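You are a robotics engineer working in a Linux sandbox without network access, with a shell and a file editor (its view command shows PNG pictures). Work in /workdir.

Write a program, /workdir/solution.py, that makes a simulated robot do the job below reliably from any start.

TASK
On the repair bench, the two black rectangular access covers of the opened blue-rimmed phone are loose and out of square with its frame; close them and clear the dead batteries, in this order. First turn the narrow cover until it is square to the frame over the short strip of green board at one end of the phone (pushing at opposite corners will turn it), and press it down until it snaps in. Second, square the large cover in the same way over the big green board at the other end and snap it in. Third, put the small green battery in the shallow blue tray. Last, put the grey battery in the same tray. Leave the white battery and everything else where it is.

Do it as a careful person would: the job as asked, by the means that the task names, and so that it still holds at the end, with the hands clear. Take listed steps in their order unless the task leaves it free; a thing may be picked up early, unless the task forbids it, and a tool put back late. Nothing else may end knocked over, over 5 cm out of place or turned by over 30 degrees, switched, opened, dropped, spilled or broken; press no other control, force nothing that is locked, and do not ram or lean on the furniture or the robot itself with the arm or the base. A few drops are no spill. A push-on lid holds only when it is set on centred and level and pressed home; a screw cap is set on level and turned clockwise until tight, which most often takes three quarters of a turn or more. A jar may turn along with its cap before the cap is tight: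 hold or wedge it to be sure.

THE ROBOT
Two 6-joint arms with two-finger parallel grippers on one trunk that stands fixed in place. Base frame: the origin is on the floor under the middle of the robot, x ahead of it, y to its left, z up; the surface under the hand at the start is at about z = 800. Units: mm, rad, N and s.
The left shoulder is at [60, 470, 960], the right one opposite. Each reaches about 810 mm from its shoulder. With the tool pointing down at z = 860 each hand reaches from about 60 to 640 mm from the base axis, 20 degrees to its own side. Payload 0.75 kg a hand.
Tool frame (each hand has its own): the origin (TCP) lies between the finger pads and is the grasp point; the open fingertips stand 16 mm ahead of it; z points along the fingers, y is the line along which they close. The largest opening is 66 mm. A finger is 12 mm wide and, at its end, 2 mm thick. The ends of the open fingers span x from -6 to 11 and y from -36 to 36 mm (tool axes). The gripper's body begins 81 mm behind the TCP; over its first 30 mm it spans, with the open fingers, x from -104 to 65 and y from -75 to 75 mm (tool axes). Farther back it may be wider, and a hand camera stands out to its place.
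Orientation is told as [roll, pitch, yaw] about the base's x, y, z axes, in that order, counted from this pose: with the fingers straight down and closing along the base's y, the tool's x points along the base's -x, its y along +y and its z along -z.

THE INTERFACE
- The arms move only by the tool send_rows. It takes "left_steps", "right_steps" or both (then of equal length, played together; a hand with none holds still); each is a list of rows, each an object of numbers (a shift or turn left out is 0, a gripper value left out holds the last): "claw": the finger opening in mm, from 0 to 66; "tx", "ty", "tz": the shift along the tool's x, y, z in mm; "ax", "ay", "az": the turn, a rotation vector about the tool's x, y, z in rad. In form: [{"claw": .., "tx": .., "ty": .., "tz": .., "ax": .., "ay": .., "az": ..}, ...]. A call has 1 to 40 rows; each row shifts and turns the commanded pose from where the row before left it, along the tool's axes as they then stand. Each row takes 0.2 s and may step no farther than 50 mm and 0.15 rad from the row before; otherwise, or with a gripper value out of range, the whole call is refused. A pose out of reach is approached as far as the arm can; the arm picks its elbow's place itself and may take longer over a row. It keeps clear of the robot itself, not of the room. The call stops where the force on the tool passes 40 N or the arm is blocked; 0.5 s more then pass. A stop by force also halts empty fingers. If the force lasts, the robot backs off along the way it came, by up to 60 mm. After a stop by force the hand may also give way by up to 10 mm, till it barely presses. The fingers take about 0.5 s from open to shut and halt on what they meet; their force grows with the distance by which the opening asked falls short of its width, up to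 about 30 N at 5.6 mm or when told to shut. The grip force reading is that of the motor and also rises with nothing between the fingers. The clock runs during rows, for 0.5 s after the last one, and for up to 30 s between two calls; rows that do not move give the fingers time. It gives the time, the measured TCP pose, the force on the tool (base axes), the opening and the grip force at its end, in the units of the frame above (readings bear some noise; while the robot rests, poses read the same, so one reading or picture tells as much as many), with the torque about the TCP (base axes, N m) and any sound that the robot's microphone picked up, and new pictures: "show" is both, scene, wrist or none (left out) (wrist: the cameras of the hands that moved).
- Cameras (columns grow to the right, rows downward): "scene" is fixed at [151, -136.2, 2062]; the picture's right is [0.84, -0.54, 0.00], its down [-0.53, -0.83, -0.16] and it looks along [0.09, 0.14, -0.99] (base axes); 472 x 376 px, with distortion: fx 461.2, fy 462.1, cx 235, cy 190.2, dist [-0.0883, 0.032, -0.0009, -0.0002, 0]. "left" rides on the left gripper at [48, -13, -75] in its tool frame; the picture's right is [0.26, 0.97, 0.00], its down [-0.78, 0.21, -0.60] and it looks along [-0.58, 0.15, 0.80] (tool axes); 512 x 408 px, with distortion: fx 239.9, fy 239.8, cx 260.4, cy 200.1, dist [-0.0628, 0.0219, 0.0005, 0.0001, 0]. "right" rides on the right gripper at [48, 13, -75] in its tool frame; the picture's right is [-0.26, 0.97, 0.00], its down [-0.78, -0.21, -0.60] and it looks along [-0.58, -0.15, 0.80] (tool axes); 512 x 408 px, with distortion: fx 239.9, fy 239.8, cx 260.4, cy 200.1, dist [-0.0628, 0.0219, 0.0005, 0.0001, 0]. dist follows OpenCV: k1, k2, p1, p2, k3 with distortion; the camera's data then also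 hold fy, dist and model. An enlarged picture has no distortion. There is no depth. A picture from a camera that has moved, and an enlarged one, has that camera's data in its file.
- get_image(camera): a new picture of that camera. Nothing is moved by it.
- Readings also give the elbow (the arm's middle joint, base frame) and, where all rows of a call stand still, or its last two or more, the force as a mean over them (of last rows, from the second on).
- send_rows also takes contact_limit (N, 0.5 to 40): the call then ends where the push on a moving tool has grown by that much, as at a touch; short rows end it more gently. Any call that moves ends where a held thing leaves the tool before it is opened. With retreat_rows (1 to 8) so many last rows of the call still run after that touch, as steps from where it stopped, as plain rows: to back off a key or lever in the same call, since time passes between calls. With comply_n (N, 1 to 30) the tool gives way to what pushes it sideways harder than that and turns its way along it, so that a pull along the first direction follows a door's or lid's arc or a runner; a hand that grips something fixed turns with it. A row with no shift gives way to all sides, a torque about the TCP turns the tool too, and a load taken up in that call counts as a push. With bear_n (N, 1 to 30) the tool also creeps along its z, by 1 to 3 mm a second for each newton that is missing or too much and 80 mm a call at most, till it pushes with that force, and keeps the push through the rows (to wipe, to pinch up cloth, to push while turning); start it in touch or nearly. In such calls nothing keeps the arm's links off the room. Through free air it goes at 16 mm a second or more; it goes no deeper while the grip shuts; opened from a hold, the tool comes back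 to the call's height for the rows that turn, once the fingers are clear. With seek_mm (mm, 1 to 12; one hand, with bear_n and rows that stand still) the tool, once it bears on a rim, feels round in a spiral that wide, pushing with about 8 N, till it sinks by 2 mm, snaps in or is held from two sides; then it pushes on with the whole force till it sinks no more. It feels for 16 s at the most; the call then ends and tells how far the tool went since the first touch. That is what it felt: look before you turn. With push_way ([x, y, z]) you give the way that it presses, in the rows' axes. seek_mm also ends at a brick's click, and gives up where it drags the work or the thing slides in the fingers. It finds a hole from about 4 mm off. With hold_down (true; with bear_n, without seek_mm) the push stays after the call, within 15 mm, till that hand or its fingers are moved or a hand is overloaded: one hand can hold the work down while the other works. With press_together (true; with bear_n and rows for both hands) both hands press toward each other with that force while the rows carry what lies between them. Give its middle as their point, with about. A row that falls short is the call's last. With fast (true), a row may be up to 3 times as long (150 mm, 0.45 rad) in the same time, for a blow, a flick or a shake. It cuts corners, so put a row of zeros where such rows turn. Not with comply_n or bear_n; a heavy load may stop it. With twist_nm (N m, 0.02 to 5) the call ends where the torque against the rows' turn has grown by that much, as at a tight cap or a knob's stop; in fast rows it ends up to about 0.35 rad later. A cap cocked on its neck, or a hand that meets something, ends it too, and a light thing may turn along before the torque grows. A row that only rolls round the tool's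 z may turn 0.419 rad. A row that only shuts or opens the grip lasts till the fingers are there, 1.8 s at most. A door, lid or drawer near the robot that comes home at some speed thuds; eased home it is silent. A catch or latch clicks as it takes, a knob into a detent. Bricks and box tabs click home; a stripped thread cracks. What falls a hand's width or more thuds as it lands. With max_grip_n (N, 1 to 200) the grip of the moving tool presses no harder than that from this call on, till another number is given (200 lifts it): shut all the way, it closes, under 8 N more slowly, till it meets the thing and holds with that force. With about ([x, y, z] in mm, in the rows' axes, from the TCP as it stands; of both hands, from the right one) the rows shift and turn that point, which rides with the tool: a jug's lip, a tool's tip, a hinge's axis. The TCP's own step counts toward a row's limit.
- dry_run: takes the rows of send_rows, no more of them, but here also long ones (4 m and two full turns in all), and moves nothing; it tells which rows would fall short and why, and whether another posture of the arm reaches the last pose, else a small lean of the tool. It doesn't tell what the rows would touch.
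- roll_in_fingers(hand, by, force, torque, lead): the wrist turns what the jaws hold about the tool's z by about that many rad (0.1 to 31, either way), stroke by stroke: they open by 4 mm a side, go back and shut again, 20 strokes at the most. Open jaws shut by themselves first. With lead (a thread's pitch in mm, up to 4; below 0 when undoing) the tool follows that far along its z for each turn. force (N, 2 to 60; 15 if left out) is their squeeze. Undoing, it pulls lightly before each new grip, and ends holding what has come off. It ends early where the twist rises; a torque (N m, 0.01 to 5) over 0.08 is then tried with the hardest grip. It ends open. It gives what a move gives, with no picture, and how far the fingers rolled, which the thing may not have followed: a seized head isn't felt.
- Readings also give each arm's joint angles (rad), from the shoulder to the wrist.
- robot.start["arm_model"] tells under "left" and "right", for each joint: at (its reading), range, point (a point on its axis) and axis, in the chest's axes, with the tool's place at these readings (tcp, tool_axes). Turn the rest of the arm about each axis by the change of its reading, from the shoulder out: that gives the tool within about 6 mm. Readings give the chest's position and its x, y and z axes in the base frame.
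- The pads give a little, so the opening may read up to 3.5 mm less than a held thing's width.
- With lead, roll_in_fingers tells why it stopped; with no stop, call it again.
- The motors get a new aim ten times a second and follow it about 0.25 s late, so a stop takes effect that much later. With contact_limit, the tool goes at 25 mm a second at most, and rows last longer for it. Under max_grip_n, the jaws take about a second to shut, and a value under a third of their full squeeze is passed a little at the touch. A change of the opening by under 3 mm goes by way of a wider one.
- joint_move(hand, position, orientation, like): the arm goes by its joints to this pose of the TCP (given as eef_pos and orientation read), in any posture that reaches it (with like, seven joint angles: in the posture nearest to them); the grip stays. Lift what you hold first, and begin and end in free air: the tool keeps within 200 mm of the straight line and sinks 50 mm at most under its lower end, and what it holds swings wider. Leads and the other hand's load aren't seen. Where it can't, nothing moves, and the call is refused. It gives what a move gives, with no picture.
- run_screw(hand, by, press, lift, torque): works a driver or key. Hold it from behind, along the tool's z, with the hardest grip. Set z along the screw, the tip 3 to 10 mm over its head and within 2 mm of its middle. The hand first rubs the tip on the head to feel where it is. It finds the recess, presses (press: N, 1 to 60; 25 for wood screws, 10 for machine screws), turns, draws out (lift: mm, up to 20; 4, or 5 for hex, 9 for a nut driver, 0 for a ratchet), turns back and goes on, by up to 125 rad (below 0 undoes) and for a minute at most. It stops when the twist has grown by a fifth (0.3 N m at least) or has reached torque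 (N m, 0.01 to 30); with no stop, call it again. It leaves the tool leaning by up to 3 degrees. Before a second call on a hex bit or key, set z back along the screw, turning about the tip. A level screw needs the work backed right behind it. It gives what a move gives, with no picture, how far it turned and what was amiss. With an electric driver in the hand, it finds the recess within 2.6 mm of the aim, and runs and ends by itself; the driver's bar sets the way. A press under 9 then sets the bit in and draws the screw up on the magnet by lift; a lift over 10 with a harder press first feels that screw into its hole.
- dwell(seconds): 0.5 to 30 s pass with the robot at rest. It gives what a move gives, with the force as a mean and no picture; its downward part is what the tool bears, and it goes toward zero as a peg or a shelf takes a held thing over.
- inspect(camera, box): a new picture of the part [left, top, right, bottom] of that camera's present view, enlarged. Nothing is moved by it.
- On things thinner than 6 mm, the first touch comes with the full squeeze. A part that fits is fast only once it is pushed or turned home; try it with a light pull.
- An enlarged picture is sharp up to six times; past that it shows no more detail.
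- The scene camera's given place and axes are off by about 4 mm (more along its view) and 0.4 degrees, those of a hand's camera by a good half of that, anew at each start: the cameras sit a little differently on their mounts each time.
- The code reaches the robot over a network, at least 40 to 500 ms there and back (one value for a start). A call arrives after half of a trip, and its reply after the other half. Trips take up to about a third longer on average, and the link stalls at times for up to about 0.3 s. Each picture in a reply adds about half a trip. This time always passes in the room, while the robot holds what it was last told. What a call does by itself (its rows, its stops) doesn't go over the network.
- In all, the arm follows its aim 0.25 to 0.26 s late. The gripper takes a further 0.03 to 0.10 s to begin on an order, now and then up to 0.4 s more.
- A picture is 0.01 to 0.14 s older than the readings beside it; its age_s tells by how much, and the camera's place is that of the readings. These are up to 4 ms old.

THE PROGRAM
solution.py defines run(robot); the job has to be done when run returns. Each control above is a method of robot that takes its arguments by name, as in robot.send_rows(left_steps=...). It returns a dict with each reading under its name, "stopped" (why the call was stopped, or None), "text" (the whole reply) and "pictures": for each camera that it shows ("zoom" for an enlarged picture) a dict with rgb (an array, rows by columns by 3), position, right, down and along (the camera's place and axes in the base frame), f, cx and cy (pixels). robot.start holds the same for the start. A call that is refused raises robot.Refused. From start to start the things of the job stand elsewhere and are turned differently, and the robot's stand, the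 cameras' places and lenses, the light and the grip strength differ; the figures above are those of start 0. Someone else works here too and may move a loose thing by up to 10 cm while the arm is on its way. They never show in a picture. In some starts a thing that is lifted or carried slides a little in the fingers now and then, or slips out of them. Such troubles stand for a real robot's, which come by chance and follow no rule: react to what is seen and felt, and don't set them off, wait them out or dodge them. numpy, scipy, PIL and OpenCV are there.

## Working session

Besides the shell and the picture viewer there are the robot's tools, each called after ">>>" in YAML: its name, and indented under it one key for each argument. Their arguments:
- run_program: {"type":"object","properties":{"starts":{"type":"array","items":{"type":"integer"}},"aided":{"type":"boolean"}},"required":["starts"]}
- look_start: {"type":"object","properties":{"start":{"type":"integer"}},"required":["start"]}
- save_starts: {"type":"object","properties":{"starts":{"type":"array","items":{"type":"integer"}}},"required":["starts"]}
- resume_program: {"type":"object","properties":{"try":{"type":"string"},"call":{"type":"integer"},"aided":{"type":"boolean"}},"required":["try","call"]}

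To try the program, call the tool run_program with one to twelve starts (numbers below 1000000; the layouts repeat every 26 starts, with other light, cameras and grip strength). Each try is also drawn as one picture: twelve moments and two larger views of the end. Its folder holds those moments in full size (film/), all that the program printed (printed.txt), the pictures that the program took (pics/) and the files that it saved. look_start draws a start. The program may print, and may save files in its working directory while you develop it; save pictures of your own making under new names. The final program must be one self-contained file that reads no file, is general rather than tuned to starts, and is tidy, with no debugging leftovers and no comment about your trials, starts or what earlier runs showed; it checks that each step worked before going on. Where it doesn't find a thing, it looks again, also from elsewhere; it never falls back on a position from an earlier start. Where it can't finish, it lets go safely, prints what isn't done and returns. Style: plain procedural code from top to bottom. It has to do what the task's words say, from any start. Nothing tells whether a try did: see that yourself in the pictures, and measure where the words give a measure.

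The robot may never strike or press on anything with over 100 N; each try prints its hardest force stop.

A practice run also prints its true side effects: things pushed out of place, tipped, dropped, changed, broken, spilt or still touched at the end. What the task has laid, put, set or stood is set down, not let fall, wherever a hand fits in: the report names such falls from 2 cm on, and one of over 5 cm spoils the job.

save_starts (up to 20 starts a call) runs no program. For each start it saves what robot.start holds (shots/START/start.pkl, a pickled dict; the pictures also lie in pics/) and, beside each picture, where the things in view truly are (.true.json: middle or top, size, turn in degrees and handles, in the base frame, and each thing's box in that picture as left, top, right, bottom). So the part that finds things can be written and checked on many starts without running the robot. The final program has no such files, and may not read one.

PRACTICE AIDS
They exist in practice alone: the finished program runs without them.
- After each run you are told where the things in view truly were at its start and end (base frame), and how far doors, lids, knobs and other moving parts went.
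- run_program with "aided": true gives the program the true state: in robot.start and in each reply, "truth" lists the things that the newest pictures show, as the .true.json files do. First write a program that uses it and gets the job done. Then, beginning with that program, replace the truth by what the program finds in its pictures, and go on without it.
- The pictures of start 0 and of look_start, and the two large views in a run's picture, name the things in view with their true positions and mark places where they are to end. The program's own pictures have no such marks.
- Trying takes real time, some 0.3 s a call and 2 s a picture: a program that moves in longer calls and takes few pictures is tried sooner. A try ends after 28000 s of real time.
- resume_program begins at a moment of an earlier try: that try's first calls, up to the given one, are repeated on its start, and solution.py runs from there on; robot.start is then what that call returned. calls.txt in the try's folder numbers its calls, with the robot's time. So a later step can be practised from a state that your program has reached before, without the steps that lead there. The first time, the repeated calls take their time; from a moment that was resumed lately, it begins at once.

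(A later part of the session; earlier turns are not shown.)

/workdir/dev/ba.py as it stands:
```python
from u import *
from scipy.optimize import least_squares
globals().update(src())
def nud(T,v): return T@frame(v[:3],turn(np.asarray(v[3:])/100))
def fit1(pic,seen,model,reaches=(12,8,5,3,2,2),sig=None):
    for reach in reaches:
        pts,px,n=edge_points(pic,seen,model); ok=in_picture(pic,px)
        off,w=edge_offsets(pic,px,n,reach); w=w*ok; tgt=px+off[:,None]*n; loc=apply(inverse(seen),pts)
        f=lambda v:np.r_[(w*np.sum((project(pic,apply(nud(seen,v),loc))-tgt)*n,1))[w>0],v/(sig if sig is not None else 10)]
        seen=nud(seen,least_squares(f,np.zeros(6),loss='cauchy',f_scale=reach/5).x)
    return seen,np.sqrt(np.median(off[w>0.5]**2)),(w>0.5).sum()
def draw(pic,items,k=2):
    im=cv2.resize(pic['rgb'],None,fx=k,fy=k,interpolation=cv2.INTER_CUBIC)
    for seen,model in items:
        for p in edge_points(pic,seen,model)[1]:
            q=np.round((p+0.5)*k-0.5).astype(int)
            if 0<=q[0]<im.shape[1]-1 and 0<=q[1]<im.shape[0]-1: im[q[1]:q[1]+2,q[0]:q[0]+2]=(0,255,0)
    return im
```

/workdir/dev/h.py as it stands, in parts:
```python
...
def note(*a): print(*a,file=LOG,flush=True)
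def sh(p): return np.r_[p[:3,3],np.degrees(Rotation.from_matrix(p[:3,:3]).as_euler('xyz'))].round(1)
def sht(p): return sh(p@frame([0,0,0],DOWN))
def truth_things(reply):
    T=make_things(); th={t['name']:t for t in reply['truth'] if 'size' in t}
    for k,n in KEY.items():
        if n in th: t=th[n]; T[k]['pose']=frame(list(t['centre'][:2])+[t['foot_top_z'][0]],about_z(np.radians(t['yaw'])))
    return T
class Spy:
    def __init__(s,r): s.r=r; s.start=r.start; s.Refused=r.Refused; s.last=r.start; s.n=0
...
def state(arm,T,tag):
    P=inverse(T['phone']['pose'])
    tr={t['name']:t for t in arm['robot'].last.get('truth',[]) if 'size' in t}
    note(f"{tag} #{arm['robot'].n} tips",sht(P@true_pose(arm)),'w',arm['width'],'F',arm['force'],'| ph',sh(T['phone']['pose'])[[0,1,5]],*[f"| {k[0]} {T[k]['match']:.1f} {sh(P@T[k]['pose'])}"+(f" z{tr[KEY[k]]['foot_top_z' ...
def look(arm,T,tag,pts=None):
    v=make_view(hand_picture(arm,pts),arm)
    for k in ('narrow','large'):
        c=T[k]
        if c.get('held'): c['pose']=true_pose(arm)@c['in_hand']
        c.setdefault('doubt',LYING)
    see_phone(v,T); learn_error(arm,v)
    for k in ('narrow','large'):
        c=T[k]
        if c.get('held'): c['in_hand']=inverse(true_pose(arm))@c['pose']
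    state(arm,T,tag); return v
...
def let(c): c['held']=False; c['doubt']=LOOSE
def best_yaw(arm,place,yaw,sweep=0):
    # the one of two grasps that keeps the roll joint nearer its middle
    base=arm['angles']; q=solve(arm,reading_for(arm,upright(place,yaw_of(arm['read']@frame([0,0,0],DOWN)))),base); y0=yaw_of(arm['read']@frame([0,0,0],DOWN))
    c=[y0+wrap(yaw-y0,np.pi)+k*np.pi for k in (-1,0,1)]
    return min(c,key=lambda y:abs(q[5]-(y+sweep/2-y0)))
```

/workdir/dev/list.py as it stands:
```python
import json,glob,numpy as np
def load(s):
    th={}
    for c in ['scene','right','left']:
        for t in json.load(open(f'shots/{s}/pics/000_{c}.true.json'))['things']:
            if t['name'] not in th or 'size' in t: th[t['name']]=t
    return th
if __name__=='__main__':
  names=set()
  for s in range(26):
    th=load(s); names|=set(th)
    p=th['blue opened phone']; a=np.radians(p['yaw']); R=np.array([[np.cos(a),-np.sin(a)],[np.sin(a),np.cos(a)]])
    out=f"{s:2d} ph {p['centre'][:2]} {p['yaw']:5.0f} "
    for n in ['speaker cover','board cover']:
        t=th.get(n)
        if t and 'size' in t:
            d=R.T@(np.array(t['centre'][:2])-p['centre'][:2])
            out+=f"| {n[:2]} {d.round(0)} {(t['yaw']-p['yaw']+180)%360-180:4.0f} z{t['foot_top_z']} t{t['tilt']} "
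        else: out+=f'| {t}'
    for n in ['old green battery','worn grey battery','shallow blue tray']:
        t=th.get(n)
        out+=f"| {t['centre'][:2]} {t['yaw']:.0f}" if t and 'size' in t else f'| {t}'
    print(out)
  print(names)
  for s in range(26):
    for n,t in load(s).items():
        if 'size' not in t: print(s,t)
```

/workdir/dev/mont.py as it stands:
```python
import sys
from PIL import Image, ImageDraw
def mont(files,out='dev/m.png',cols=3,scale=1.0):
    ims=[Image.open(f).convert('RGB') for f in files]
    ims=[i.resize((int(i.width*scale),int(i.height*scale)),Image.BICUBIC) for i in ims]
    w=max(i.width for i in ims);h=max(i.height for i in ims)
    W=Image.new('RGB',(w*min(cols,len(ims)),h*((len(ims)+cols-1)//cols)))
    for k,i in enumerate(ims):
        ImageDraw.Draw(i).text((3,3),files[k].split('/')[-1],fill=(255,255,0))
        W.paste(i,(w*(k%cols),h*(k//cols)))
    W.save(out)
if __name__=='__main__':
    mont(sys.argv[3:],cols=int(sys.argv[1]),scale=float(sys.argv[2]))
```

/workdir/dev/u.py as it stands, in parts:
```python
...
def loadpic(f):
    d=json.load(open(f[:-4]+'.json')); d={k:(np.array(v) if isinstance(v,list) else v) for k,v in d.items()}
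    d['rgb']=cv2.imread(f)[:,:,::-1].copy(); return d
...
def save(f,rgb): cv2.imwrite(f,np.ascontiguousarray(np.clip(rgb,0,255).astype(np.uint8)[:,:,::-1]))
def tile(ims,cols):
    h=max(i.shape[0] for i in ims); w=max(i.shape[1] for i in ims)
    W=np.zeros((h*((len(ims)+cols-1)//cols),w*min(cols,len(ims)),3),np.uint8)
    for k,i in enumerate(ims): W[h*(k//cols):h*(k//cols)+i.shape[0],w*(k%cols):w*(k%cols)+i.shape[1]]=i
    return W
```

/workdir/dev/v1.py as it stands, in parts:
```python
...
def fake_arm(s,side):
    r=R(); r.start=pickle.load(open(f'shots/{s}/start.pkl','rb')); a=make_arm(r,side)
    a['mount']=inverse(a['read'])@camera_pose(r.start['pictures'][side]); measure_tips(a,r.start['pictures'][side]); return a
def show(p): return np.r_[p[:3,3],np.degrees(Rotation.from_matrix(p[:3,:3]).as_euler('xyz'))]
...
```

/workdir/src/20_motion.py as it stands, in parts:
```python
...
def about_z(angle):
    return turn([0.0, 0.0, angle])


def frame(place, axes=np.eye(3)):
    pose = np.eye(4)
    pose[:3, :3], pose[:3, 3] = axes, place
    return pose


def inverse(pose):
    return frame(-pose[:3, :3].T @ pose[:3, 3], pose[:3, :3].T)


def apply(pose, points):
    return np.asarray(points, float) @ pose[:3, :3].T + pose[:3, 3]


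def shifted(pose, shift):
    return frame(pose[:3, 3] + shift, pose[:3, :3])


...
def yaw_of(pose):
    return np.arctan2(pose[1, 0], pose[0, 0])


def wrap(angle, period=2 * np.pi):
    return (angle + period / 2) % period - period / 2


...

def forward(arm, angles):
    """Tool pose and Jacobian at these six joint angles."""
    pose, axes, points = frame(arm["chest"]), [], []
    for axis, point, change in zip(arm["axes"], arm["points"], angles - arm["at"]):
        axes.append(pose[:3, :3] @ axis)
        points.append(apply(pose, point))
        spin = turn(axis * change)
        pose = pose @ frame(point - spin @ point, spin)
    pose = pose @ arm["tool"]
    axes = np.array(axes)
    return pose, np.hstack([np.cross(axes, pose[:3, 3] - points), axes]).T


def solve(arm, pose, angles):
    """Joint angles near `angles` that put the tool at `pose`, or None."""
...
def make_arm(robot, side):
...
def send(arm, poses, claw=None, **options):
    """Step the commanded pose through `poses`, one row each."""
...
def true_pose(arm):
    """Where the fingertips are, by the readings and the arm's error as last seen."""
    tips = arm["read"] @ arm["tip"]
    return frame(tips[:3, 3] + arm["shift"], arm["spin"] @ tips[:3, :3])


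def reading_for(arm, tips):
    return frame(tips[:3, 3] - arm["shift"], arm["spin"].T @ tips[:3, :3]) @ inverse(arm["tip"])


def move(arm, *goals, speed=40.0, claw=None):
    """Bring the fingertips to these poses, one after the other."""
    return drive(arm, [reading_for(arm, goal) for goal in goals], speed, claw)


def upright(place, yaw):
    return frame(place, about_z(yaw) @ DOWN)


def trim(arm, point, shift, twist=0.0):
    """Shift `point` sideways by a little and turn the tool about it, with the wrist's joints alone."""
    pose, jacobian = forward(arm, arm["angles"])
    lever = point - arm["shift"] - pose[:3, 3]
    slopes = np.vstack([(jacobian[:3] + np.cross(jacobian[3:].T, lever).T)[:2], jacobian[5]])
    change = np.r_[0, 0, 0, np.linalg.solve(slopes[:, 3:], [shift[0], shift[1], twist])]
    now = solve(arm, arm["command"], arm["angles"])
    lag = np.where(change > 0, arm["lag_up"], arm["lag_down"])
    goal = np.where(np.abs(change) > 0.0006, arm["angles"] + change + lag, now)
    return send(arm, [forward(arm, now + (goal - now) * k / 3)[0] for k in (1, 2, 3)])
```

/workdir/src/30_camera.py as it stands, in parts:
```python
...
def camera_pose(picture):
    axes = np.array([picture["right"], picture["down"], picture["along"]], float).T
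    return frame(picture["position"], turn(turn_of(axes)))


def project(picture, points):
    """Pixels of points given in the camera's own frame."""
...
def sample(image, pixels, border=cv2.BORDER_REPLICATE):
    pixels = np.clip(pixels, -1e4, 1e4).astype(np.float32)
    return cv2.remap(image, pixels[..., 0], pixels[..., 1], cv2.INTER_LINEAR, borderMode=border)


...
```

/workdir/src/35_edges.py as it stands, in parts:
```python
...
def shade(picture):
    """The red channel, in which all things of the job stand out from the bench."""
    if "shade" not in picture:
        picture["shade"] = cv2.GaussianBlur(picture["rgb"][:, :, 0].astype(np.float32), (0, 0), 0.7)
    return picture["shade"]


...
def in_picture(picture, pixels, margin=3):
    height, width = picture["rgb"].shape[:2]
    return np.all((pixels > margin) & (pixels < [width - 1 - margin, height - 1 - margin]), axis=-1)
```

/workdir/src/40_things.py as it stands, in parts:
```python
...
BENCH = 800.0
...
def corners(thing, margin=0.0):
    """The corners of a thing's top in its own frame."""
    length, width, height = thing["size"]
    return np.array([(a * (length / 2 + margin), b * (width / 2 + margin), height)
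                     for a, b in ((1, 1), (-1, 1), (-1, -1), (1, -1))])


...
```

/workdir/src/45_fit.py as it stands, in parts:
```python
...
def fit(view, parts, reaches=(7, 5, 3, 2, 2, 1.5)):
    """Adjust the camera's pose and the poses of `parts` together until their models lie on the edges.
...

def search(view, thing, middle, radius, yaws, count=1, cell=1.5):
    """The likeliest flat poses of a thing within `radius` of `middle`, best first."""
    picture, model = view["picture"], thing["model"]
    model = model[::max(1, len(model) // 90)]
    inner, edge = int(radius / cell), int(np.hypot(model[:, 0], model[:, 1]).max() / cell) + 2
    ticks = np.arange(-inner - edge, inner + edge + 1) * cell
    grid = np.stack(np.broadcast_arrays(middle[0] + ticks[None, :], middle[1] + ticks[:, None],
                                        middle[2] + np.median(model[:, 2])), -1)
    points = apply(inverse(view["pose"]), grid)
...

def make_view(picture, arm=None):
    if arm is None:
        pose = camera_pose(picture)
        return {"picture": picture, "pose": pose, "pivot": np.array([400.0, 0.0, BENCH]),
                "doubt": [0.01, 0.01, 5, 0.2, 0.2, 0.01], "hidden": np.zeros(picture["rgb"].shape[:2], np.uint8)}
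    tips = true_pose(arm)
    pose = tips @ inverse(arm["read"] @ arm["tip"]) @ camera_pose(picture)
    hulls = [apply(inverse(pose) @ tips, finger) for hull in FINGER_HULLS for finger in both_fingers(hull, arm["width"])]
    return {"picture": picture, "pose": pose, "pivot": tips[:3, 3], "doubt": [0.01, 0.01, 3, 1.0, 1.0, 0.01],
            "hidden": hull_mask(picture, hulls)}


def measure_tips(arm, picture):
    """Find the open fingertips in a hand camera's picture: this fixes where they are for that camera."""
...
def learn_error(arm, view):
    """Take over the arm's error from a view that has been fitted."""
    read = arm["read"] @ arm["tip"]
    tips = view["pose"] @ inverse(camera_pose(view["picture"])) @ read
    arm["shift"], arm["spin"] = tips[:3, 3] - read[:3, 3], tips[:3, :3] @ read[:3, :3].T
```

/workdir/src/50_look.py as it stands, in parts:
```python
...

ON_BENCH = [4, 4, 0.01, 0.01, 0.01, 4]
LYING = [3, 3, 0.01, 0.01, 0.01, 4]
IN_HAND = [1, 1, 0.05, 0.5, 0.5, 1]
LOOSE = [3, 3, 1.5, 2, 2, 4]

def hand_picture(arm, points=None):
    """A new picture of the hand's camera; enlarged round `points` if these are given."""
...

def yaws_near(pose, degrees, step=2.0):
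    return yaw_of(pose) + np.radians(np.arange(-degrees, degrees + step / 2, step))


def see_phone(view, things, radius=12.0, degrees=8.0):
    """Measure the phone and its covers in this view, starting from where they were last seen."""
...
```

```bash
cd /workdir; cat > dev/p4.py <<'E'
def run(robot):
    robot=Spy(robot); T=truth_things(robot.start); T['watch']=['narrow']
    arm=make_arm(robot,'right'); note('tips',measure_tips(arm,arm['lens']),sh(arm['tip']))
    c=T['narrow']; ph=T['phone']
    yaw=best_yaw(arm,ph['pose'][:3,3],yaw_of(ph['pose'])); flip=wrap(yaw-yaw_of(ph['pose'])); flip=np.pi*round(flip/np.pi)
    at=lambda x,y,z: upright(apply(ph['pose'],[x,y,z]),yaw_of(ph['pose'])+flip)
    move(arm,at(-15,-49.5,55),speed=120); look(arm,T,'high')
    move(arm,at(-15,-49.5,22),claw=64); look(arm,T,'low')
    move(arm,at(-15,-49.5,12),speed=15); look(arm,T,'near')
    move(arm,at(-15,-49.5,3.5),speed=10); look(arm,T,'down')
    c['doubt']=[5,5,0.01,0.01,0.01,10]
    for w in (56,48,40,32,24,15):
        d=-ph['pose'][:3,1]*(4 if 20<w<56 else 1)
        move(arm,shifted(true_pose(arm),d),speed=10,claw=w); 
        v=make_view(hand_picture(arm),arm); see_phone(v,T); c['pose']=search(v,c,c['pose'][:3,3],8,yaws_near(c['pose'],14))[0]
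        look(arm,T,'clamp')
    send(arm,[arm['command']]*3,claw=30); look(arm,T,'open')
    move(arm,shifted(true_pose(arm),[0,0,14]),speed=25); look(arm,T,'off')
    look(arm,T,'zoom',apply(c['pose'],corners(c,10)))
    c['doubt']=[2,2,2,0.5,0.5,2]
    send(arm,[arm['command']]*3,claw=4)
    move(arm,at(0,-66,10),speed=15); look(arm,T,'near')
    for k in range(6):
        send(arm,[shifted(arm['command'],[0,0,-1.1*j]) for j in (1,2,3)])
        look(arm,T,'press')
    move(arm,shifted(true_pose(arm),[0,0,15]),speed=25); send(arm,[arm['command']]*3,claw=50); look(arm,T,'off')
    look(arm,T,'zoom',apply(c['pose'],corners(c,10)))
E
dev/mk dev/p4.py
```

```text
(no output)
```

>>> run_program:
  starts: [0]
  aided: true

```text
start 0: the program ran to its end; ended at 45 s after 50 calls; force stops 0; side effects: none; picture: runs/015_start0/film.png
truly, at the start (base frame, mm): blue opened phone middle [371.0, -143.0, 804.0], turned -90.0 degrees; old green battery middle [284.0, -15.0, 802.0], turned -110.0 degrees; shallow blue tray middle [463.0, 74.0, 806.0], turned -174.0 degrees; worn grey battery middle [320.0, 174.0, 802.0], turned -10.0 degrees; speaker cover middle [322.0, -144.0, 806.0], turned -124.0 degrees; board cover middle [425.0, -159.0, 809.0], turned -24.0 degrees; board brush middle [620.0, 255.0, 807.0], turned -90.0 degrees; blue back cover middle [645.0, 0.0, 805.0], turned -93.0 degrees
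truly, at the end (base frame, mm): blue opened phone middle [382.0, -111.0, 804.0], turned -92.0 degrees; old green battery middle [284.0, -15.0, 802.0], turned -110.0 degrees; shallow blue tray middle [463.0, 74.0, 806.0], turned -174.0 degrees; worn grey battery middle [320.0, 174.0, 802.0], turned -10.0 degrees; speaker cover middle [335.0, -110.0, 805.0], turned -131.0 degrees; board cover middle [431.0, -138.0, 809.0], turned -25.0 degrees; long tweezers middle [639.0, -203.0, 807.0], turned -88.0 degrees; blue back cover middle [645.0, 0.0, 805.0], turned -93.0 degrees; brass precision screwdriver middle [635.0, -179.0, 809.0], turned -94.0 degrees; work board middle [665.0, -150.0, 802.0], turned -90.0 degrees; new white battery middle [600.0, -320.0, 806.0], turned -90.0 degrees; full glue tube middle [648.0, -255.0, 812.0], turned -90.0 degrees; board brush middle [620.0, 255.0, 807.0], turned -90.0 degrees; orange opening pick middle [749.0, -207.0, 804.0], turned -70.0 degrees; rubber band middle [760.0, -90.0, 805.0]; rubber band middle [760.0, -155.0, 805.0]
```

```bash
cd /workdir; dev/last | tail -n +4; python3 dev/mont.py 3 1 $(ls runs/015_start0/pics/*right.png | sed -n '5p;9p;13p;17p') $(ls runs/015_start0/pics/*zoom.png)
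```

```text
near #6 tips [-16 -49.9 11.4 -0.2 -1.1 179.9] w 65.9 F [3.2 2.9 6 ] | ph [371.8 -140.7 -88.1] | n 1.0 [1 -49.1 4 -0 0 -34.7] z804 t0
down #8 tips [-16.7 -48.3 5.7 -0.4 -1.1 180 ] w 65.9 F [-9.2 -13.1 1.2] | ph [372 -140.9 -88.2] | n 1.0 [1.3 -49.2 4 -0 0 -34.6] z804 t0
clamp #11 tips [-17.7 -51 5.5 -0.4 -1.6 179.8] w 56.2 F [10.9 14.7 -5.9] | ph [374.4 -141 -88 ] | n 0.9 [1.3 -50.2 4 -0 0 -32.9] z804 t0
clamp #14 tips [-5.4 -55.2 5.5 -0.4 -1.1 -179.1] w 48.4 F [11.1 14.6 -5.7] | ph [374.7 -129.3 -89 ] | n 1.0 [1.4 -50.8 4 -0 0 -31.6] z804 t0
clamp #17 tips [16.3 -63.5 5.4 -0.9 -0.5 -178.1] w 40.4 F [10.7 13.8 -5.4] | ph [380.1 -108.8 -90 ] | n 1.0 [2.1 -48.8 4 0 -0 -35.9] z803 t0
clamp #20 tips [16 -67.1 6.9 -0.9 -0.2 -177.8] w 32.3 F [10 14.8 -5.7] | ph [380.3 -108.9 -90.2] | n 1.0 [1.9 -48.8 4 0 -0 -35.5] z803 t0
clamp #23 tips [17 -69.6 6.4 -0.5 -0.4 -177.8] w 24.4 F [11.5 13.9 -3.9] | ph [380.4 -109 -90.2] | n 1.0 [1.9 -48.7 4 -0 -0 -36.1] z803 t0
clamp #26 tips [17 -71.7 6.8 -0.6 -0.4 -177.8] w 15.1 F [9 14.6 -3.7] | ph [382.1 -108.7 -90.1] | n 0.5 [-3 -54.3 4 -0 -0 -48.3] z803 t0
open #28 tips [17.7 -72.3 7.6 -0.5 0.2 -177.6] w 30.5 F [-1.8 -2.5 -0.7] | ph [382.2 -108.5 -90.2] | n 0.3 [-0.5 -56.7 4 -0 -0 -51.1] z803 t0
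off #30 tips [15.6 -70.5 25.3 -0.3 0.5 -177.1] w 30.5 F [-1.4 -2 -8.7] | ph [381.9 -108.4 -90.4] | n 0.3 [-0.7 -57.3 4 -0 -0 -48.7] z803 t0
zoom #31 tips [15.9 -70.4 24.2 -0.5 -0.4 -177.2] w 30.5 F [-1.4 -2 -8.7] | ph [381.7 -108 -90.3] | n 0.1 [2 -59.6 4 -0 -0 -51.9] z803 t0
near #34 tips [-3.3 -65.3 11.1 -0.9 -0.4 179.8] w 4.6 F [-8.4 -13.1 3 ] | ph [382.5 -108.9 -90.1] | n 0.1 [2.6 -60.6 3.9 -0 -0 -54.9] z803 t0
press #36 tips [-4.9 -64.4 9.1 -1.4 -0.9 179.7] w 4.6 F [-2.8 -4.7 4.4] | ph [382.5 -108.8 -90.1] | n 0.2 [4.2 -63.2 3.7 -0 0 -53.2] z803 t0
press #38 tips [-6.2 -63.8 6.4 -1.7 -1.3 179.7] w 4.6 F [-0.5 0.7 5.1] | ph [382.6 -108.8 -90 ] | n 0.2 [5 -63.7 4.1 0 0 -51.5] z803 t0
press #40 tips [-6.8 -63.3 2.9 -2 -1.5 179.7] w 4.6 F [2.9 1.9 6.9] | ph [382.7 -109 -90 ] | n 0.2 [5.7 -64.1 4.6 0 0.1 -51.3] z803 t2
press #42 tips [-7.5 -63.2 2.6 -1.9 -1.7 179.6] w 4.5 F [0.3 -1.3 9.1] | ph [382.8 -108.9 -90 ] | n 0.1 [8.6 -68.6 3.8 0 0 -52.5] z802 t6
press #44 tips [-8 -60.7 1.4 -2 -1.4 179.7] w 4.4 F [-2.8 -4.1 15.2] | ph [380.9 -109 -90.2] | n 0.1 [10.4 -68.9 3.9 0 0 -53.1] z802 t6
press #46 tips [-8.3 -62.5 1.8 -2.4 -1.8 179.6] w 4.4 F [-3.9 -6.2 16.6] | ph [383.2 -108.8 -90.1] | n 0.1 [11.5 -68.8 3.9 0 0 -52.8] z802 t7
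off #49 tips [-9.8 -61.9 23 -1.8 -3.4 179.8] w 50.4 F [0.6 1.9 -7.9] | ph [383.3 -107.9 -90.2] | n 0.2 [13 -69 4.8 -0 0 -51.6] z803 t0
zoom #50 tips [-10.6 -61.8 22.8 -1.7 -3.5 179.9] w 50.4 F [0.6 1.9 -7.9] | ph [383.2 -108.8 -90.2] | n 0.1 [14.1 -71.5 4.4 0 0.1 -51 ] z803 t0
```

View /workdir/dev/m.png

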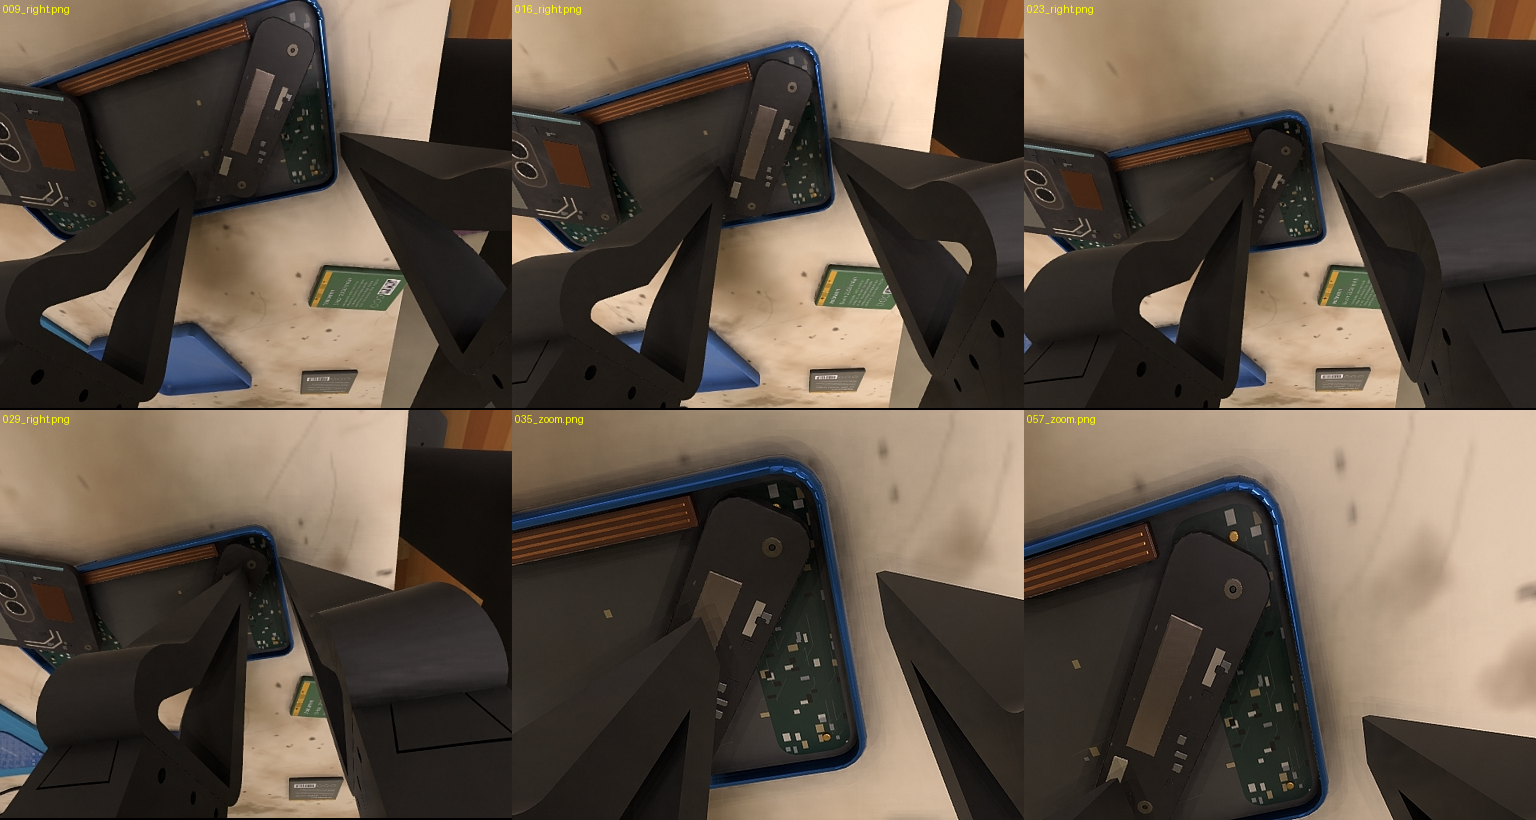

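```bash
cd /workdir; cat > dev/v3.py <<'E'
from v1 import *
ims=[]
a=fake_arm(0,'right'); a['width']=20
for f,z in (('046_right','047_zoom'),('052_right','053_zoom')):
    T=truth_things(0); p=loadpic(f'runs/014_start0/pics/{f}.png'); a['read']=camera_pose(p)@inverse(a['mount'])
    T['phone']['pose']=frame([370,-141.6,800],about_z(np.radians(-87.8))); T['narrow']['pose']=T['phone']['pose']@frame([-1,-65.6,7.5]); T['large']['pose']=T['phone']['pose']@frame([16.4,54.5,7],about_z(1.15))
    T['narrow']['doubt']=[3,3,5,8,8,3]; T['large']['doubt']=LYING
    for i in range(3):
        v=make_view(p,a); see_phone(v,T); learn_error(a,v)
    print(show(inverse(T['phone']['pose'])@T['narrow']['pose']), show(T['phone']['pose']),a['shift'])
    q=loadpic(f'runs/014_start0/pics/{z}.png'); print(q['f'],q['cx'],q['cy'],q['rgb'].shape)
    v2=make_view(q,a)
    ims.append(draw(q,[(inverse(v2['pose'])@T[k]['pose'],T[k]['model']) for k in ('phone','narrow')],2)[80:780,300:800])
    ims.append(draw(p,[(inverse(v['pose'])@T[k]['pose'],T[k]['model']) for k in ('phone','narrow')],4)[:700,750:1250])
save('dev/m.png',tile(ims,4))
E
ls runs/014_start0/pics/*.png | xargs -n1 basename | tr '\n' ' '; python3 dev/v3.py
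```

```text
000_left.png 000_right.png 000_scene.png 002_right.png 005_right.png 007_right.png 009_right.png 012_right.png 014_right.png 016_right.png 019_right.png 021_right.png 023_right.png 026_right.png 028_right.png 030_right.png 032_right.png 035_right.png 037_right.png 039_right.png 042_right.png 044_right.png 046_right.png 047_zoom.png 050_right.png 052_right.png 053_zoom.png 055_right.png 058_right.png 060_right.png 062_right.png 064_right.png 067_right.png 069_right.png 070_zoom.png [ -2.19 -71.72   8.04   6.47  -6.94 -13.79] [ 370.1  -141.67  800.     -0.     -0.    -87.6 ] [-0.   -0.   -1.04]
431.1 286.7 322.5 (410, 512, 3)
[ -1.52 -65.18   5.88   6.1   -0.12   0.17] [ 369.72 -141.87  800.     -0.     -0.    -87.65] [-0.   -0.    0.27]
457.0 278.5 359.7 (410, 512, 3)
```

View /workdir/dev/m.png

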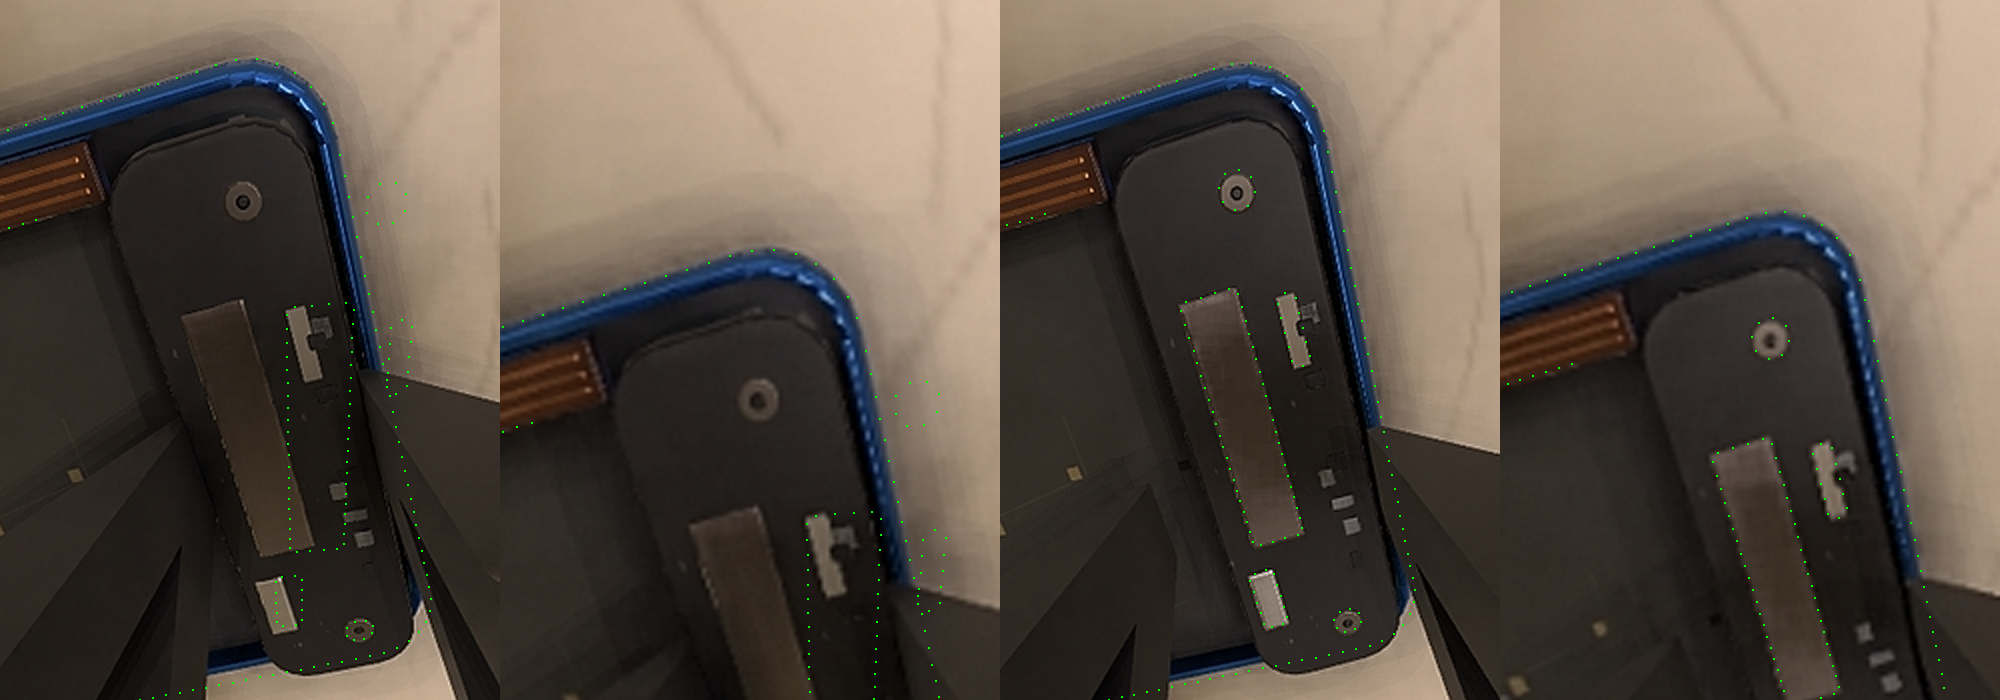

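```bash
cd /workdir; cat > dev/p5.py <<'E'
RUN=np.array([14,16,12,22,-28,25])/1000
def creep(arm,goal,n,run=RUN,learn=0.0):
    q=solve(arm,reading_for(arm,goal),arm['angles'])
    lag=np.where(run>0,arm['lag_up'],arm['lag_down']); back=np.where(run<0,arm['lag_up'],arm['lag_down'])
    now=solve(arm,arm['command'],arm['angles'])
    path=[now+(q-run+back-now)*k for k in (0.5,1,1,1)]+[q-run+lag+run*k/n for k in range(0,n+1)]
    send(arm,[forward(arm,p)[0] for p in path])
    return q-arm['angles']
def run(robot):
    robot=Spy(robot); T=truth_things(robot.start); T['watch']=[]
    arm=make_arm(robot,'right'); note('tips',measure_tips(arm,arm['lens']),sh(arm['tip']))
    c=T['narrow']; ph=T['phone']
    yaw=best_yaw(arm,ph['pose'][:3,3],yaw_of(ph['pose'])); flip=wrap(yaw-yaw_of(ph['pose'])); flip=np.pi*round(flip/np.pi)
    at=lambda x,y,z: upright(apply(ph['pose'],[x,y,z]),yaw_of(ph['pose'])+flip)
    move(arm,at(0,-66,55),speed=120); look(arm,T,'high')
    move(arm,at(0,-66,22),claw=20); look(arm,T,'low')
    goal=at(0,-66,18); J=forward(arm,arm['angles'])[1]; note(J@RUN)
    for n in (2,4,8,16):
        M=[];V=[]
        for i in range(6):
            arm['shift']=arm['shift']; 
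            keep=(arm['shift'].copy(),arm['spin'].copy())
            m=creep(arm,goal,n); M.append(m*1000)
            v=make_view(hand_picture(arm),arm); see_phone(v,T); learn_error(arm,v)
            V.append(np.r_[sht(inverse(ph['pose'])@true_pose(arm))[[0,1,2]],(inverse(ph['pose'])@goal)[:0,0],(J@m)[:3]])
            arm['shift'],arm['spin']=keep
        M=np.array(M);V=np.array(V)
        note(n,'miss',M.mean(0),'sd',M.std(0)); note('   vis/read mean',V.mean(0),'sd',V.std(0))
E
dev/mk dev/p5.py
```

```text
(no output)
```

>>> run_program:
  starts: [0,3]
  aided: true

```text
start 0: the program ran to its end; ended at 92 s after 52 calls; force stops 0; side effects: none; picture: runs/016_start0/film.png
truly, at the start (base frame, mm): blue opened phone middle [371.0, -143.0, 804.0], turned -90.0 degrees; old green battery middle [284.0, -15.0, 802.0], turned -110.0 degrees; shallow blue tray middle [463.0, 74.0, 806.0], turned -174.0 degrees; worn grey battery middle [320.0, 174.0, 802.0], turned -10.0 degrees; speaker cover middle [322.0, -144.0, 806.0], turned -124.0 degrees; board cover middle [425.0, -159.0, 809.0], turned -24.0 degrees; board brush middle [620.0, 255.0, 807.0], turned -90.0 degrees; blue back cover middle [645.0, 0.0, 805.0], turned -93.0 degrees
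truly, at the end (base frame, mm): blue opened phone middle [371.0, -143.0, 804.0], turned -90.0 degrees; old green battery middle [284.0, -15.0, 802.0], turned -110.0 degrees; shallow blue tray middle [463.0, 74.0, 806.0], turned -174.0 degrees; worn grey battery middle [320.0, 174.0, 802.0], turned -10.0 degrees; speaker cover middle [322.0, -144.0, 806.0], turned -124.0 degrees; board cover middle [425.0, -159.0, 809.0], turned -24.0 degrees; long tweezers middle [639.0, -203.0, 807.0], turned -88.0 degrees; new white battery middle [600.0, -320.0, 806.0], turned -90.0 degrees; brass precision screwdriver middle [635.0, -179.0, 809.0], turned -94.0 degrees; work board middle [665.0, -150.0, 802.0], turned -90.0 degrees; full glue tube middle [648.0, -255.0, 812.0], turned -90.0 degrees; blue back cover middle [645.0, 0.0, 805.0], turned -93.0 degrees; board brush middle [620.0, 255.0, 807.0], turned -90.0 degrees; replacement display middle [640.0, -415.0, 801.0], turned -90.0 degrees; orange opening pick middle [749.0, -207.0, 804.0], turned -70.0 degrees

start 3: the program ran to its end; ended at 90 s after 52 calls; force stops 0; side effects: none; picture: runs/016_start3/film.png
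truly, at the start (base frame, mm): blue opened phone middle [416.0, -117.0, 804.0], turned 94.0 degrees; old green battery middle [304.0, -14.0, 802.0], turned 174.0 degrees; shallow blue tray middle [460.0, 50.0, 806.0], turned -174.0 degrees; worn grey battery middle [329.0, 256.0, 802.0], turned -41.0 degrees; board cover middle [361.0, -104.0, 809.0], turned 160.0 degrees; speaker cover middle [465.0, -113.0, 806.0], turned 59.0 degrees; board brush middle [620.0, 305.0, 807.0], turned -90.0 degrees; long tweezers middle [639.0, -153.0, 807.0], turned -88.0 degrees
truly, at the end (base frame, mm): blue opened phone middle [416.0, -117.0, 804.0], turned 94.0 degrees; old green battery middle [304.0, -14.0, 802.0], turned 174.0 degrees; shallow blue tray middle [460.0, 50.0, 806.0], turned -174.0 degrees; worn grey battery middle [329.0, 256.0, 802.0], turned -41.0 degrees; speaker cover middle [465.0, -113.0, 806.0], turned 59.0 degrees; board cover middle [361.0, -104.0, 809.0], turned 160.0 degrees; long tweezers middle [639.0, -153.0, 807.0], turned -88.0 degrees; brass precision screwdriver middle [635.0, -129.0, 809.0], turned -94.0 degrees; work board middle [665.0, -100.0, 802.0], turned -90.0 degrees; full glue tube middle [648.0, -205.0, 812.0], turned -90.0 degrees; new white battery middle [600.0, -270.0, 806.0], turned -90.0 degrees; blue back cover middle [645.0, 50.0, 805.0], turned -93.0 degrees; replacement display middle [640.0, -365.0, 801.0], turned -90.0 degrees; screw dish middle [745.0, -260.0, 810.0], turned -90.0 degrees; charging port board middle [760.0, 50.0, 805.0], turned -90.0 degrees; iron cord middle [707.0, 203.0, 807.0]
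```

```bash
cd /workdir; for r in runs/016*; do tail -n +4 $r/log.txt | sed 's/  */ /g'; done
```

```text
[-8.06 4.88 -9.56 0.01 0.01 -0.02]
2 miss [ 2.25 1.08 -3.4 0.92 3.77 5.29] sd [1.58 1.8 2.85 0.76 3.39 2.97]
 vis/read mean [ 1.2 -65.4 17.2 -0.61 0.96 0.38] sd [0.77 0.44 0.39 0.49 0.71 0.4 ]
4 miss [ 0.06 -0.99 -0.31 4.31 2.91 -1.24] sd [1.38 2.29 2.28 1.18 4.72 2.02]
 vis/read mean [ 0.42 -65.05 16.93 -0.78 0.14 0.47] sd [0.23 0.7 0.72 0.65 0.2 0.7 ]
8 miss [-0.36 -0.1 -2.45 3.94 2.66 -0.95] sd [1.49 3.24 3.08 2.3 1.99 3.54]
 vis/read mean [ 1.37 -65.85 17.1 -0.15 0.6 0.62] sd [1.02 0.35 1.42 0.41 0.59 1.02]
16 miss [-0.24 0.11 -3.49 2.07 5.55 4.76] sd [1.01 1.31 1.16 3.27 2.35 1.51]
 vis/read mean [ 0.65 -65.92 16.88 -0.06 0.28 0.79] sd [0.48 0.42 0.6 0.44 0.45 0.49]
[ -7.67 9.31 -12.5 0.02 0.01 -0.02]
2 miss [ 0.84 -3.45 3.72 -2.09 -0.14 1.29] sd [0.43 2.73 7.92 2.12 6.36 2.19]
 vis/read mean [ 0.02 -66.68 16.65 -0.46 -0.31 0.85] sd [0.33 0.85 1.05 0.76 0.38 1.02]
4 miss [-0.81 -0.67 -2.74 1.47 4.66 -0.53] sd [1.64 2.24 4.6 1.83 3.67 2.03]
 vis/read mean [ -0.03 -66.43 16.63 0.04 -0.19 1.16] sd [0.76 0.52 1. 0.46 0.69 0.5 ]
8 miss [-1.91 -0.05 -5.26 2.7 4.79 -0.82] sd [0.84 1.13 1.95 3.18 3.34 2. ]
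 vis/read mean [ -0.08 -65.4 15.6 0.73 -0.09 1.54] sd [0.5 0.56 0.53 0.4 0.48 0.46]
16 miss [-1.41 -1.36 -3.86 1.19 2.8 -2.26] sd [0.97 1.96 1.72 2.86 1.74 2.44]
 vis/read mean [ -0.22 -65.22 15.58 0.88 0.02 1.87] sd [0.69 0.74 1.43 0.65 0.69 1.41]
```

```bash
cd /workdir; python3 - <<'E'
s=open('src/45_fit.py').read()
a=s.index('def search'); b=s.index('def make_view')
s=s[:a]+'''def search(view, thing, guess, radius, degrees, cell=1.5, count=1):
    """The likeliest poses of a thing in the plane of `guess`, at most this far from it, best first."""
    picture, model = view["picture"], thing["model"]
    model = model[::max(1, len(model) // 90)]
    inner, edge = int(radius / cell), int(np.hypot(model[:, 0], model[:, 1]).max() / cell) + 2
    ticks = np.arange(-inner - edge, inner + edge + 1) * cell
    grid = np.stack(np.broadcast_arrays(ticks[None, :], ticks[:, None], np.median(model[:, 2])), -1)
    points = apply(inverse(view["pose"]) @ guess, grid)
    pixels = project(picture, points)
    known = in_picture(picture, pixels) & (points[..., 2] > 20) & (sample(view["hidden"], pixels) == 0)
    plan = cv2.GaussianBlur(np.log(sample(shade(picture), pixels) + 20), (0, 0), 0.6)
    along_y, along_x = np.gradient(plan)
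    strength = np.hypot(along_x, along_y)
    maps = []
    for angle in np.arange(24) * np.pi / 12:
        agree = (along_x * np.cos(angle) + along_y * np.sin(angle)) / (strength + 1e-6)
        score = np.clip(agree * 5 - 4, 0, 1) * np.clip(strength / 0.07, 0, 1)
        score = cv2.GaussianBlur(cv2.dilate(score.astype(np.float32), np.ones((2, 2), np.uint8)), (0, 0), 0.8)
        maps.append(np.where(known, score, 0.3).astype(np.float32))
    side, steps = 2 * inner + 1, int(np.radians(degrees) * edge / 1.5)
    yaws = np.arange(-steps, steps + 1) * 1.5 / edge
    scores = np.zeros((len(yaws), side, side), np.float32)
    for total, yaw in zip(scores, yaws):
        cells = np.ceil(model[:, :2] @ about_z(yaw)[:2, :2].T / cell).astype(int) + edge
        ways = np.round((np.arctan2(-model[:, 3], model[:, 4]) + yaw) * 12 / np.pi).astype(int) % 24
        for (column, row), way in zip(cells, ways):
            total += maps[way][row:row + side, column:column + side]
    best, best_yaw, poses = scores.max(axis=0), scores.argmax(axis=0), []
    for _ in range(count):
        row, column = np.unravel_index(best.argmax(), best.shape)
        poses.append(guess @ frame([(column - inner) * cell, (row - inner) * cell, 0], about_z(yaws[best_yaw[row, column]])))
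        cv2.circle(best, (int(column), int(row)), int(12 / cell), -1, -1)
    return poses


'''+s[b:]
open('src/45_fit.py','w').write(s)
s=open('src/50_look.py').read()
a=s.index('def yaws_near')
s=s[:a]+'''def refine(view, thing, guesses, doubt):
    """Fit a thing from each of `guesses`, with the camera left where it is, and keep the best fit."""
    trials = [dict(thing, pose=guess, doubt=doubt) for guess in guesses]
    for trial in trials:
        fit(dict(view, doubt=FIXED), [trial], (3, 2.5, 2, 1.5, 1.5))
    thing.update(max(trials, key=lambda trial: trial["match"] * np.sqrt(trial["shown"])))


def see_phone(view, things, cover, radius=12.0, degrees=8.0):
    """Measure the phone and one cover in this view, starting from where they were last seen."""
    phone = things["phone"]
    lying = [things[name] for name in ("narrow", "large") if not things[name].get("held")]
    within = [inverse(phone["pose"]) @ part["pose"] for part in lying]
    in_camera = inverse(view["pose"]) @ cover["pose"]
    phone["pose"], phone["doubt"] = search(view, phone, phone["pose"], radius, degrees)[0], ON_BENCH
    fit(view, [phone])
    for part, pose in zip(lying, within):
        part["pose"] = phone["pose"] @ pose
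    if cover.get("held"):
        guesses, doubt = search(view, cover, view["pose"] @ in_camera, 4, 5, 0.7), IN_HAND
    elif cover.get("dropped"):
        flat = [frame(np.r_[cover["pose"][:2, 3], BENCH + z], about_z(yaw_of(cover["pose"]))) for z in (2.5, 4.5, 6.5)]
        guesses, doubt = [search(view, cover, pose, 8, 12, 0.7)[0] for pose in flat], LOOSE
    else:
        guesses, doubt = search(view, cover, cover["pose"], 6, 8, 0.7), LYING
    refine(view, cover, guesses, doubt)
'''
s=s.replace("ON_BENCH =","FIXED = [0.001] * 6\nON_BENCH =").replace("LOOSE = [3, 3, 1.5, 2, 2, 4]","LOOSE = [3, 3, 3, 5, 5, 4]")
open('src/50_look.py','w').write(s)
s=open('src/20_motion.py').read()
a=s.index('def trim')
s=s[:a]+'''def arrive(arm, goal, sideways=1.0, height=1.0, tries=6):
    """Come down on `goal` with every joint turning, again and again until the readings are this close."""
    wanted = reading_for(arm, goal)
    angles = solve(arm, wanted, arm["angles"])
    jacobian = forward(arm, angles)[1]
    swing = np.r_[0.014, 0.02, 0.012, 0, 0, 0.025]
    tips = jacobian[:3] + np.cross(jacobian[3:].T, wanted[:3, :3] @ arm["tip"][:3, 3]).T
    swing[3:5] = np.linalg.solve(tips[:2, 3:5], -tips[:2] @ swing)
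    for _ in range(tries):
        lag = np.where(swing > 0, arm["lag_up"], arm["lag_down"])
        back = angles - swing + np.where(swing < 0, arm["lag_up"], arm["lag_down"])
        now = solve(arm, arm["command"], arm["angles"])
        path = [now + (back - now) * share for share in (0.5, 1, 1)]
        path += [angles + lag - swing * share for share in (1, 0.8, 0.6, 0.4, 0.2, 0)]
        send(arm, [forward(arm, row)[0] for row in path])
        miss = np.clip(angles - arm["angles"], -0.006, 0.006)
        arm["lag_up"] += np.where(swing > 0, 0.3 * miss, 0)
        arm["lag_down"] += np.where(swing < 0, 0.3 * miss, 0)
        off = inverse(goal) @ true_pose(arm)
        if np.hypot(*off[:2, 3]) < sideways and abs(off[2, 3]) < height and abs(yaw_of(off)) < sideways / 50:
            return True
    return False


def push_down(arm, force):
    """Bear down with about this force (N) from where the fingertips touch, without pushing sideways."""
    pose, jacobian = forward(arm, arm["angles"])
    tips = jacobian[:3] + np.cross(jacobian[3:].T, pose[:3, :3] @ arm["tip"][:3, 3]).T
    now = solve(arm, arm["command"], arm["angles"])
    goal = now.copy()
    goal[1:3] = (arm["angles"] + arm["lag_up"])[1:3]
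    goal -= force * tips[2] / 1000 / STIFFNESS
    return send(arm, [forward(arm, now + (goal - now) * min(k / 4, 1))[0] for k in range(1, 7)])


'''
s=s.replace('''

def forward(''','''STIFFNESS = np.array([43.0, 265.0, 227.0, 10.0, 37.0, 10.0])  # N m / rad


def forward(''',1)
open('src/20_motion.py','w').write(s)
s=open('src/40_things.py').read()
open('src/40_things.py','w').write(s)
s=open('dev/h.py').read()
a=s.index('def look('); b=s.index('def best_yaw')
s=s[:a]+'''def look(arm,T,tag,pts=None):
    v=make_view(hand_picture(arm,pts),arm); c=T[T['watch'][0]]
    if c.get('held'): c['pose']=true_pose(arm)@c['in_hand']
    see_phone(v,T,c); learn_error(arm,v)
    if c.get('held'): c['in_hand']=inverse(true_pose(arm))@c['pose']
    state(arm,T,tag); return v
def hold(arm,c): c['held']=True; c['in_hand']=inverse(true_pose(arm))@c['pose']
def let(c): c['held']=False; c['dropped']=True
'''+s[b:]
s=s.replace("    return T\n","    if T['narrow']['pose'] is not None: T['narrow']['pose'][2,3]=803.5\n    return T\n")
open('dev/h.py','w').write(s)
E
cat > dev/p6.py <<'E'
def run(robot):
    robot=Spy(robot); T=truth_things(robot.start); T['watch']=['narrow']
    arm=make_arm(robot,'right'); note('tips',measure_tips(arm,arm['lens']),sh(arm['tip']))
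    c=T['narrow']; ph=T['phone']
    top=apply(c['pose'],[0,0,3.7]); yaw=best_yaw(arm,top,yaw_of(c['pose']),0.6); flip=np.pi*round(wrap(yaw-yaw_of(c['pose']))/np.pi)
    on=lambda h: upright(apply(c['pose'],[0,0,3.7+h]),yaw_of(c['pose'])+flip)
    move(arm,on(50),speed=120); look(arm,T,'high')
    move(arm,on(12),claw=28); look(arm,T,'low')
    arrive(arm,on(-3.2),1.5,0.6); look(arm,T,'down')
    send(arm,[arm['command']]*5,claw=0,max_grip_n=15)
    look(arm,T,'shut'); hold(arm,c)
    move(arm,shifted(true_pose(arm),[0,0,12]),speed=20)
    look(arm,T,'lift')
    seat=frame([0,-66,0])
    def goal(h): return shifted(ph['pose']@seat,[0,0,h])@inverse(c['in_hand'])
    move(arm,goal(15),speed=40); look(arm,T,'over')
    for i in range(6):
        g=goal(7); g[2,3]=max(g[2,3],807.3)
        n=robot.n; arrive(arm,g,0.45,1.0,8); look(arm,T,f'try{robot.n-n}')
        e=inverse(ph['pose']@seat)@c['pose']
        if np.hypot(*e[:2,3])<0.45 and abs(yaw_of(e))<0.008: break
    robot.inspect(camera='right',box=[170,20,370,220])
    send(arm,[arm['command']]*3,claw=25); let(c); look(arm,T,'open')
    move(arm,shifted(true_pose(arm),[0,0,12]),speed=25); look(arm,T,'off')
    robot.inspect(camera='right',box=[170,20,370,220])
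    send(arm,[arm['command']]*6,claw=5,max_grip_n=200)
    arrive(arm,on(0.5),1.5,1.5); look(arm,T,'near')
    for f in (4,8,12,16,22):
        r=push_down(arm,f); look(arm,T,f'press{f}')
    note(r['text'])
    move(arm,shifted(true_pose(arm),[0,0,15]),speed=25); send(arm,[arm['command']]*3,claw=50); look(arm,T,'off')
    robot.inspect(camera='right',box=[170,20,370,220])
E
dev/mk dev/p6.py
```

```text
(no output)
```

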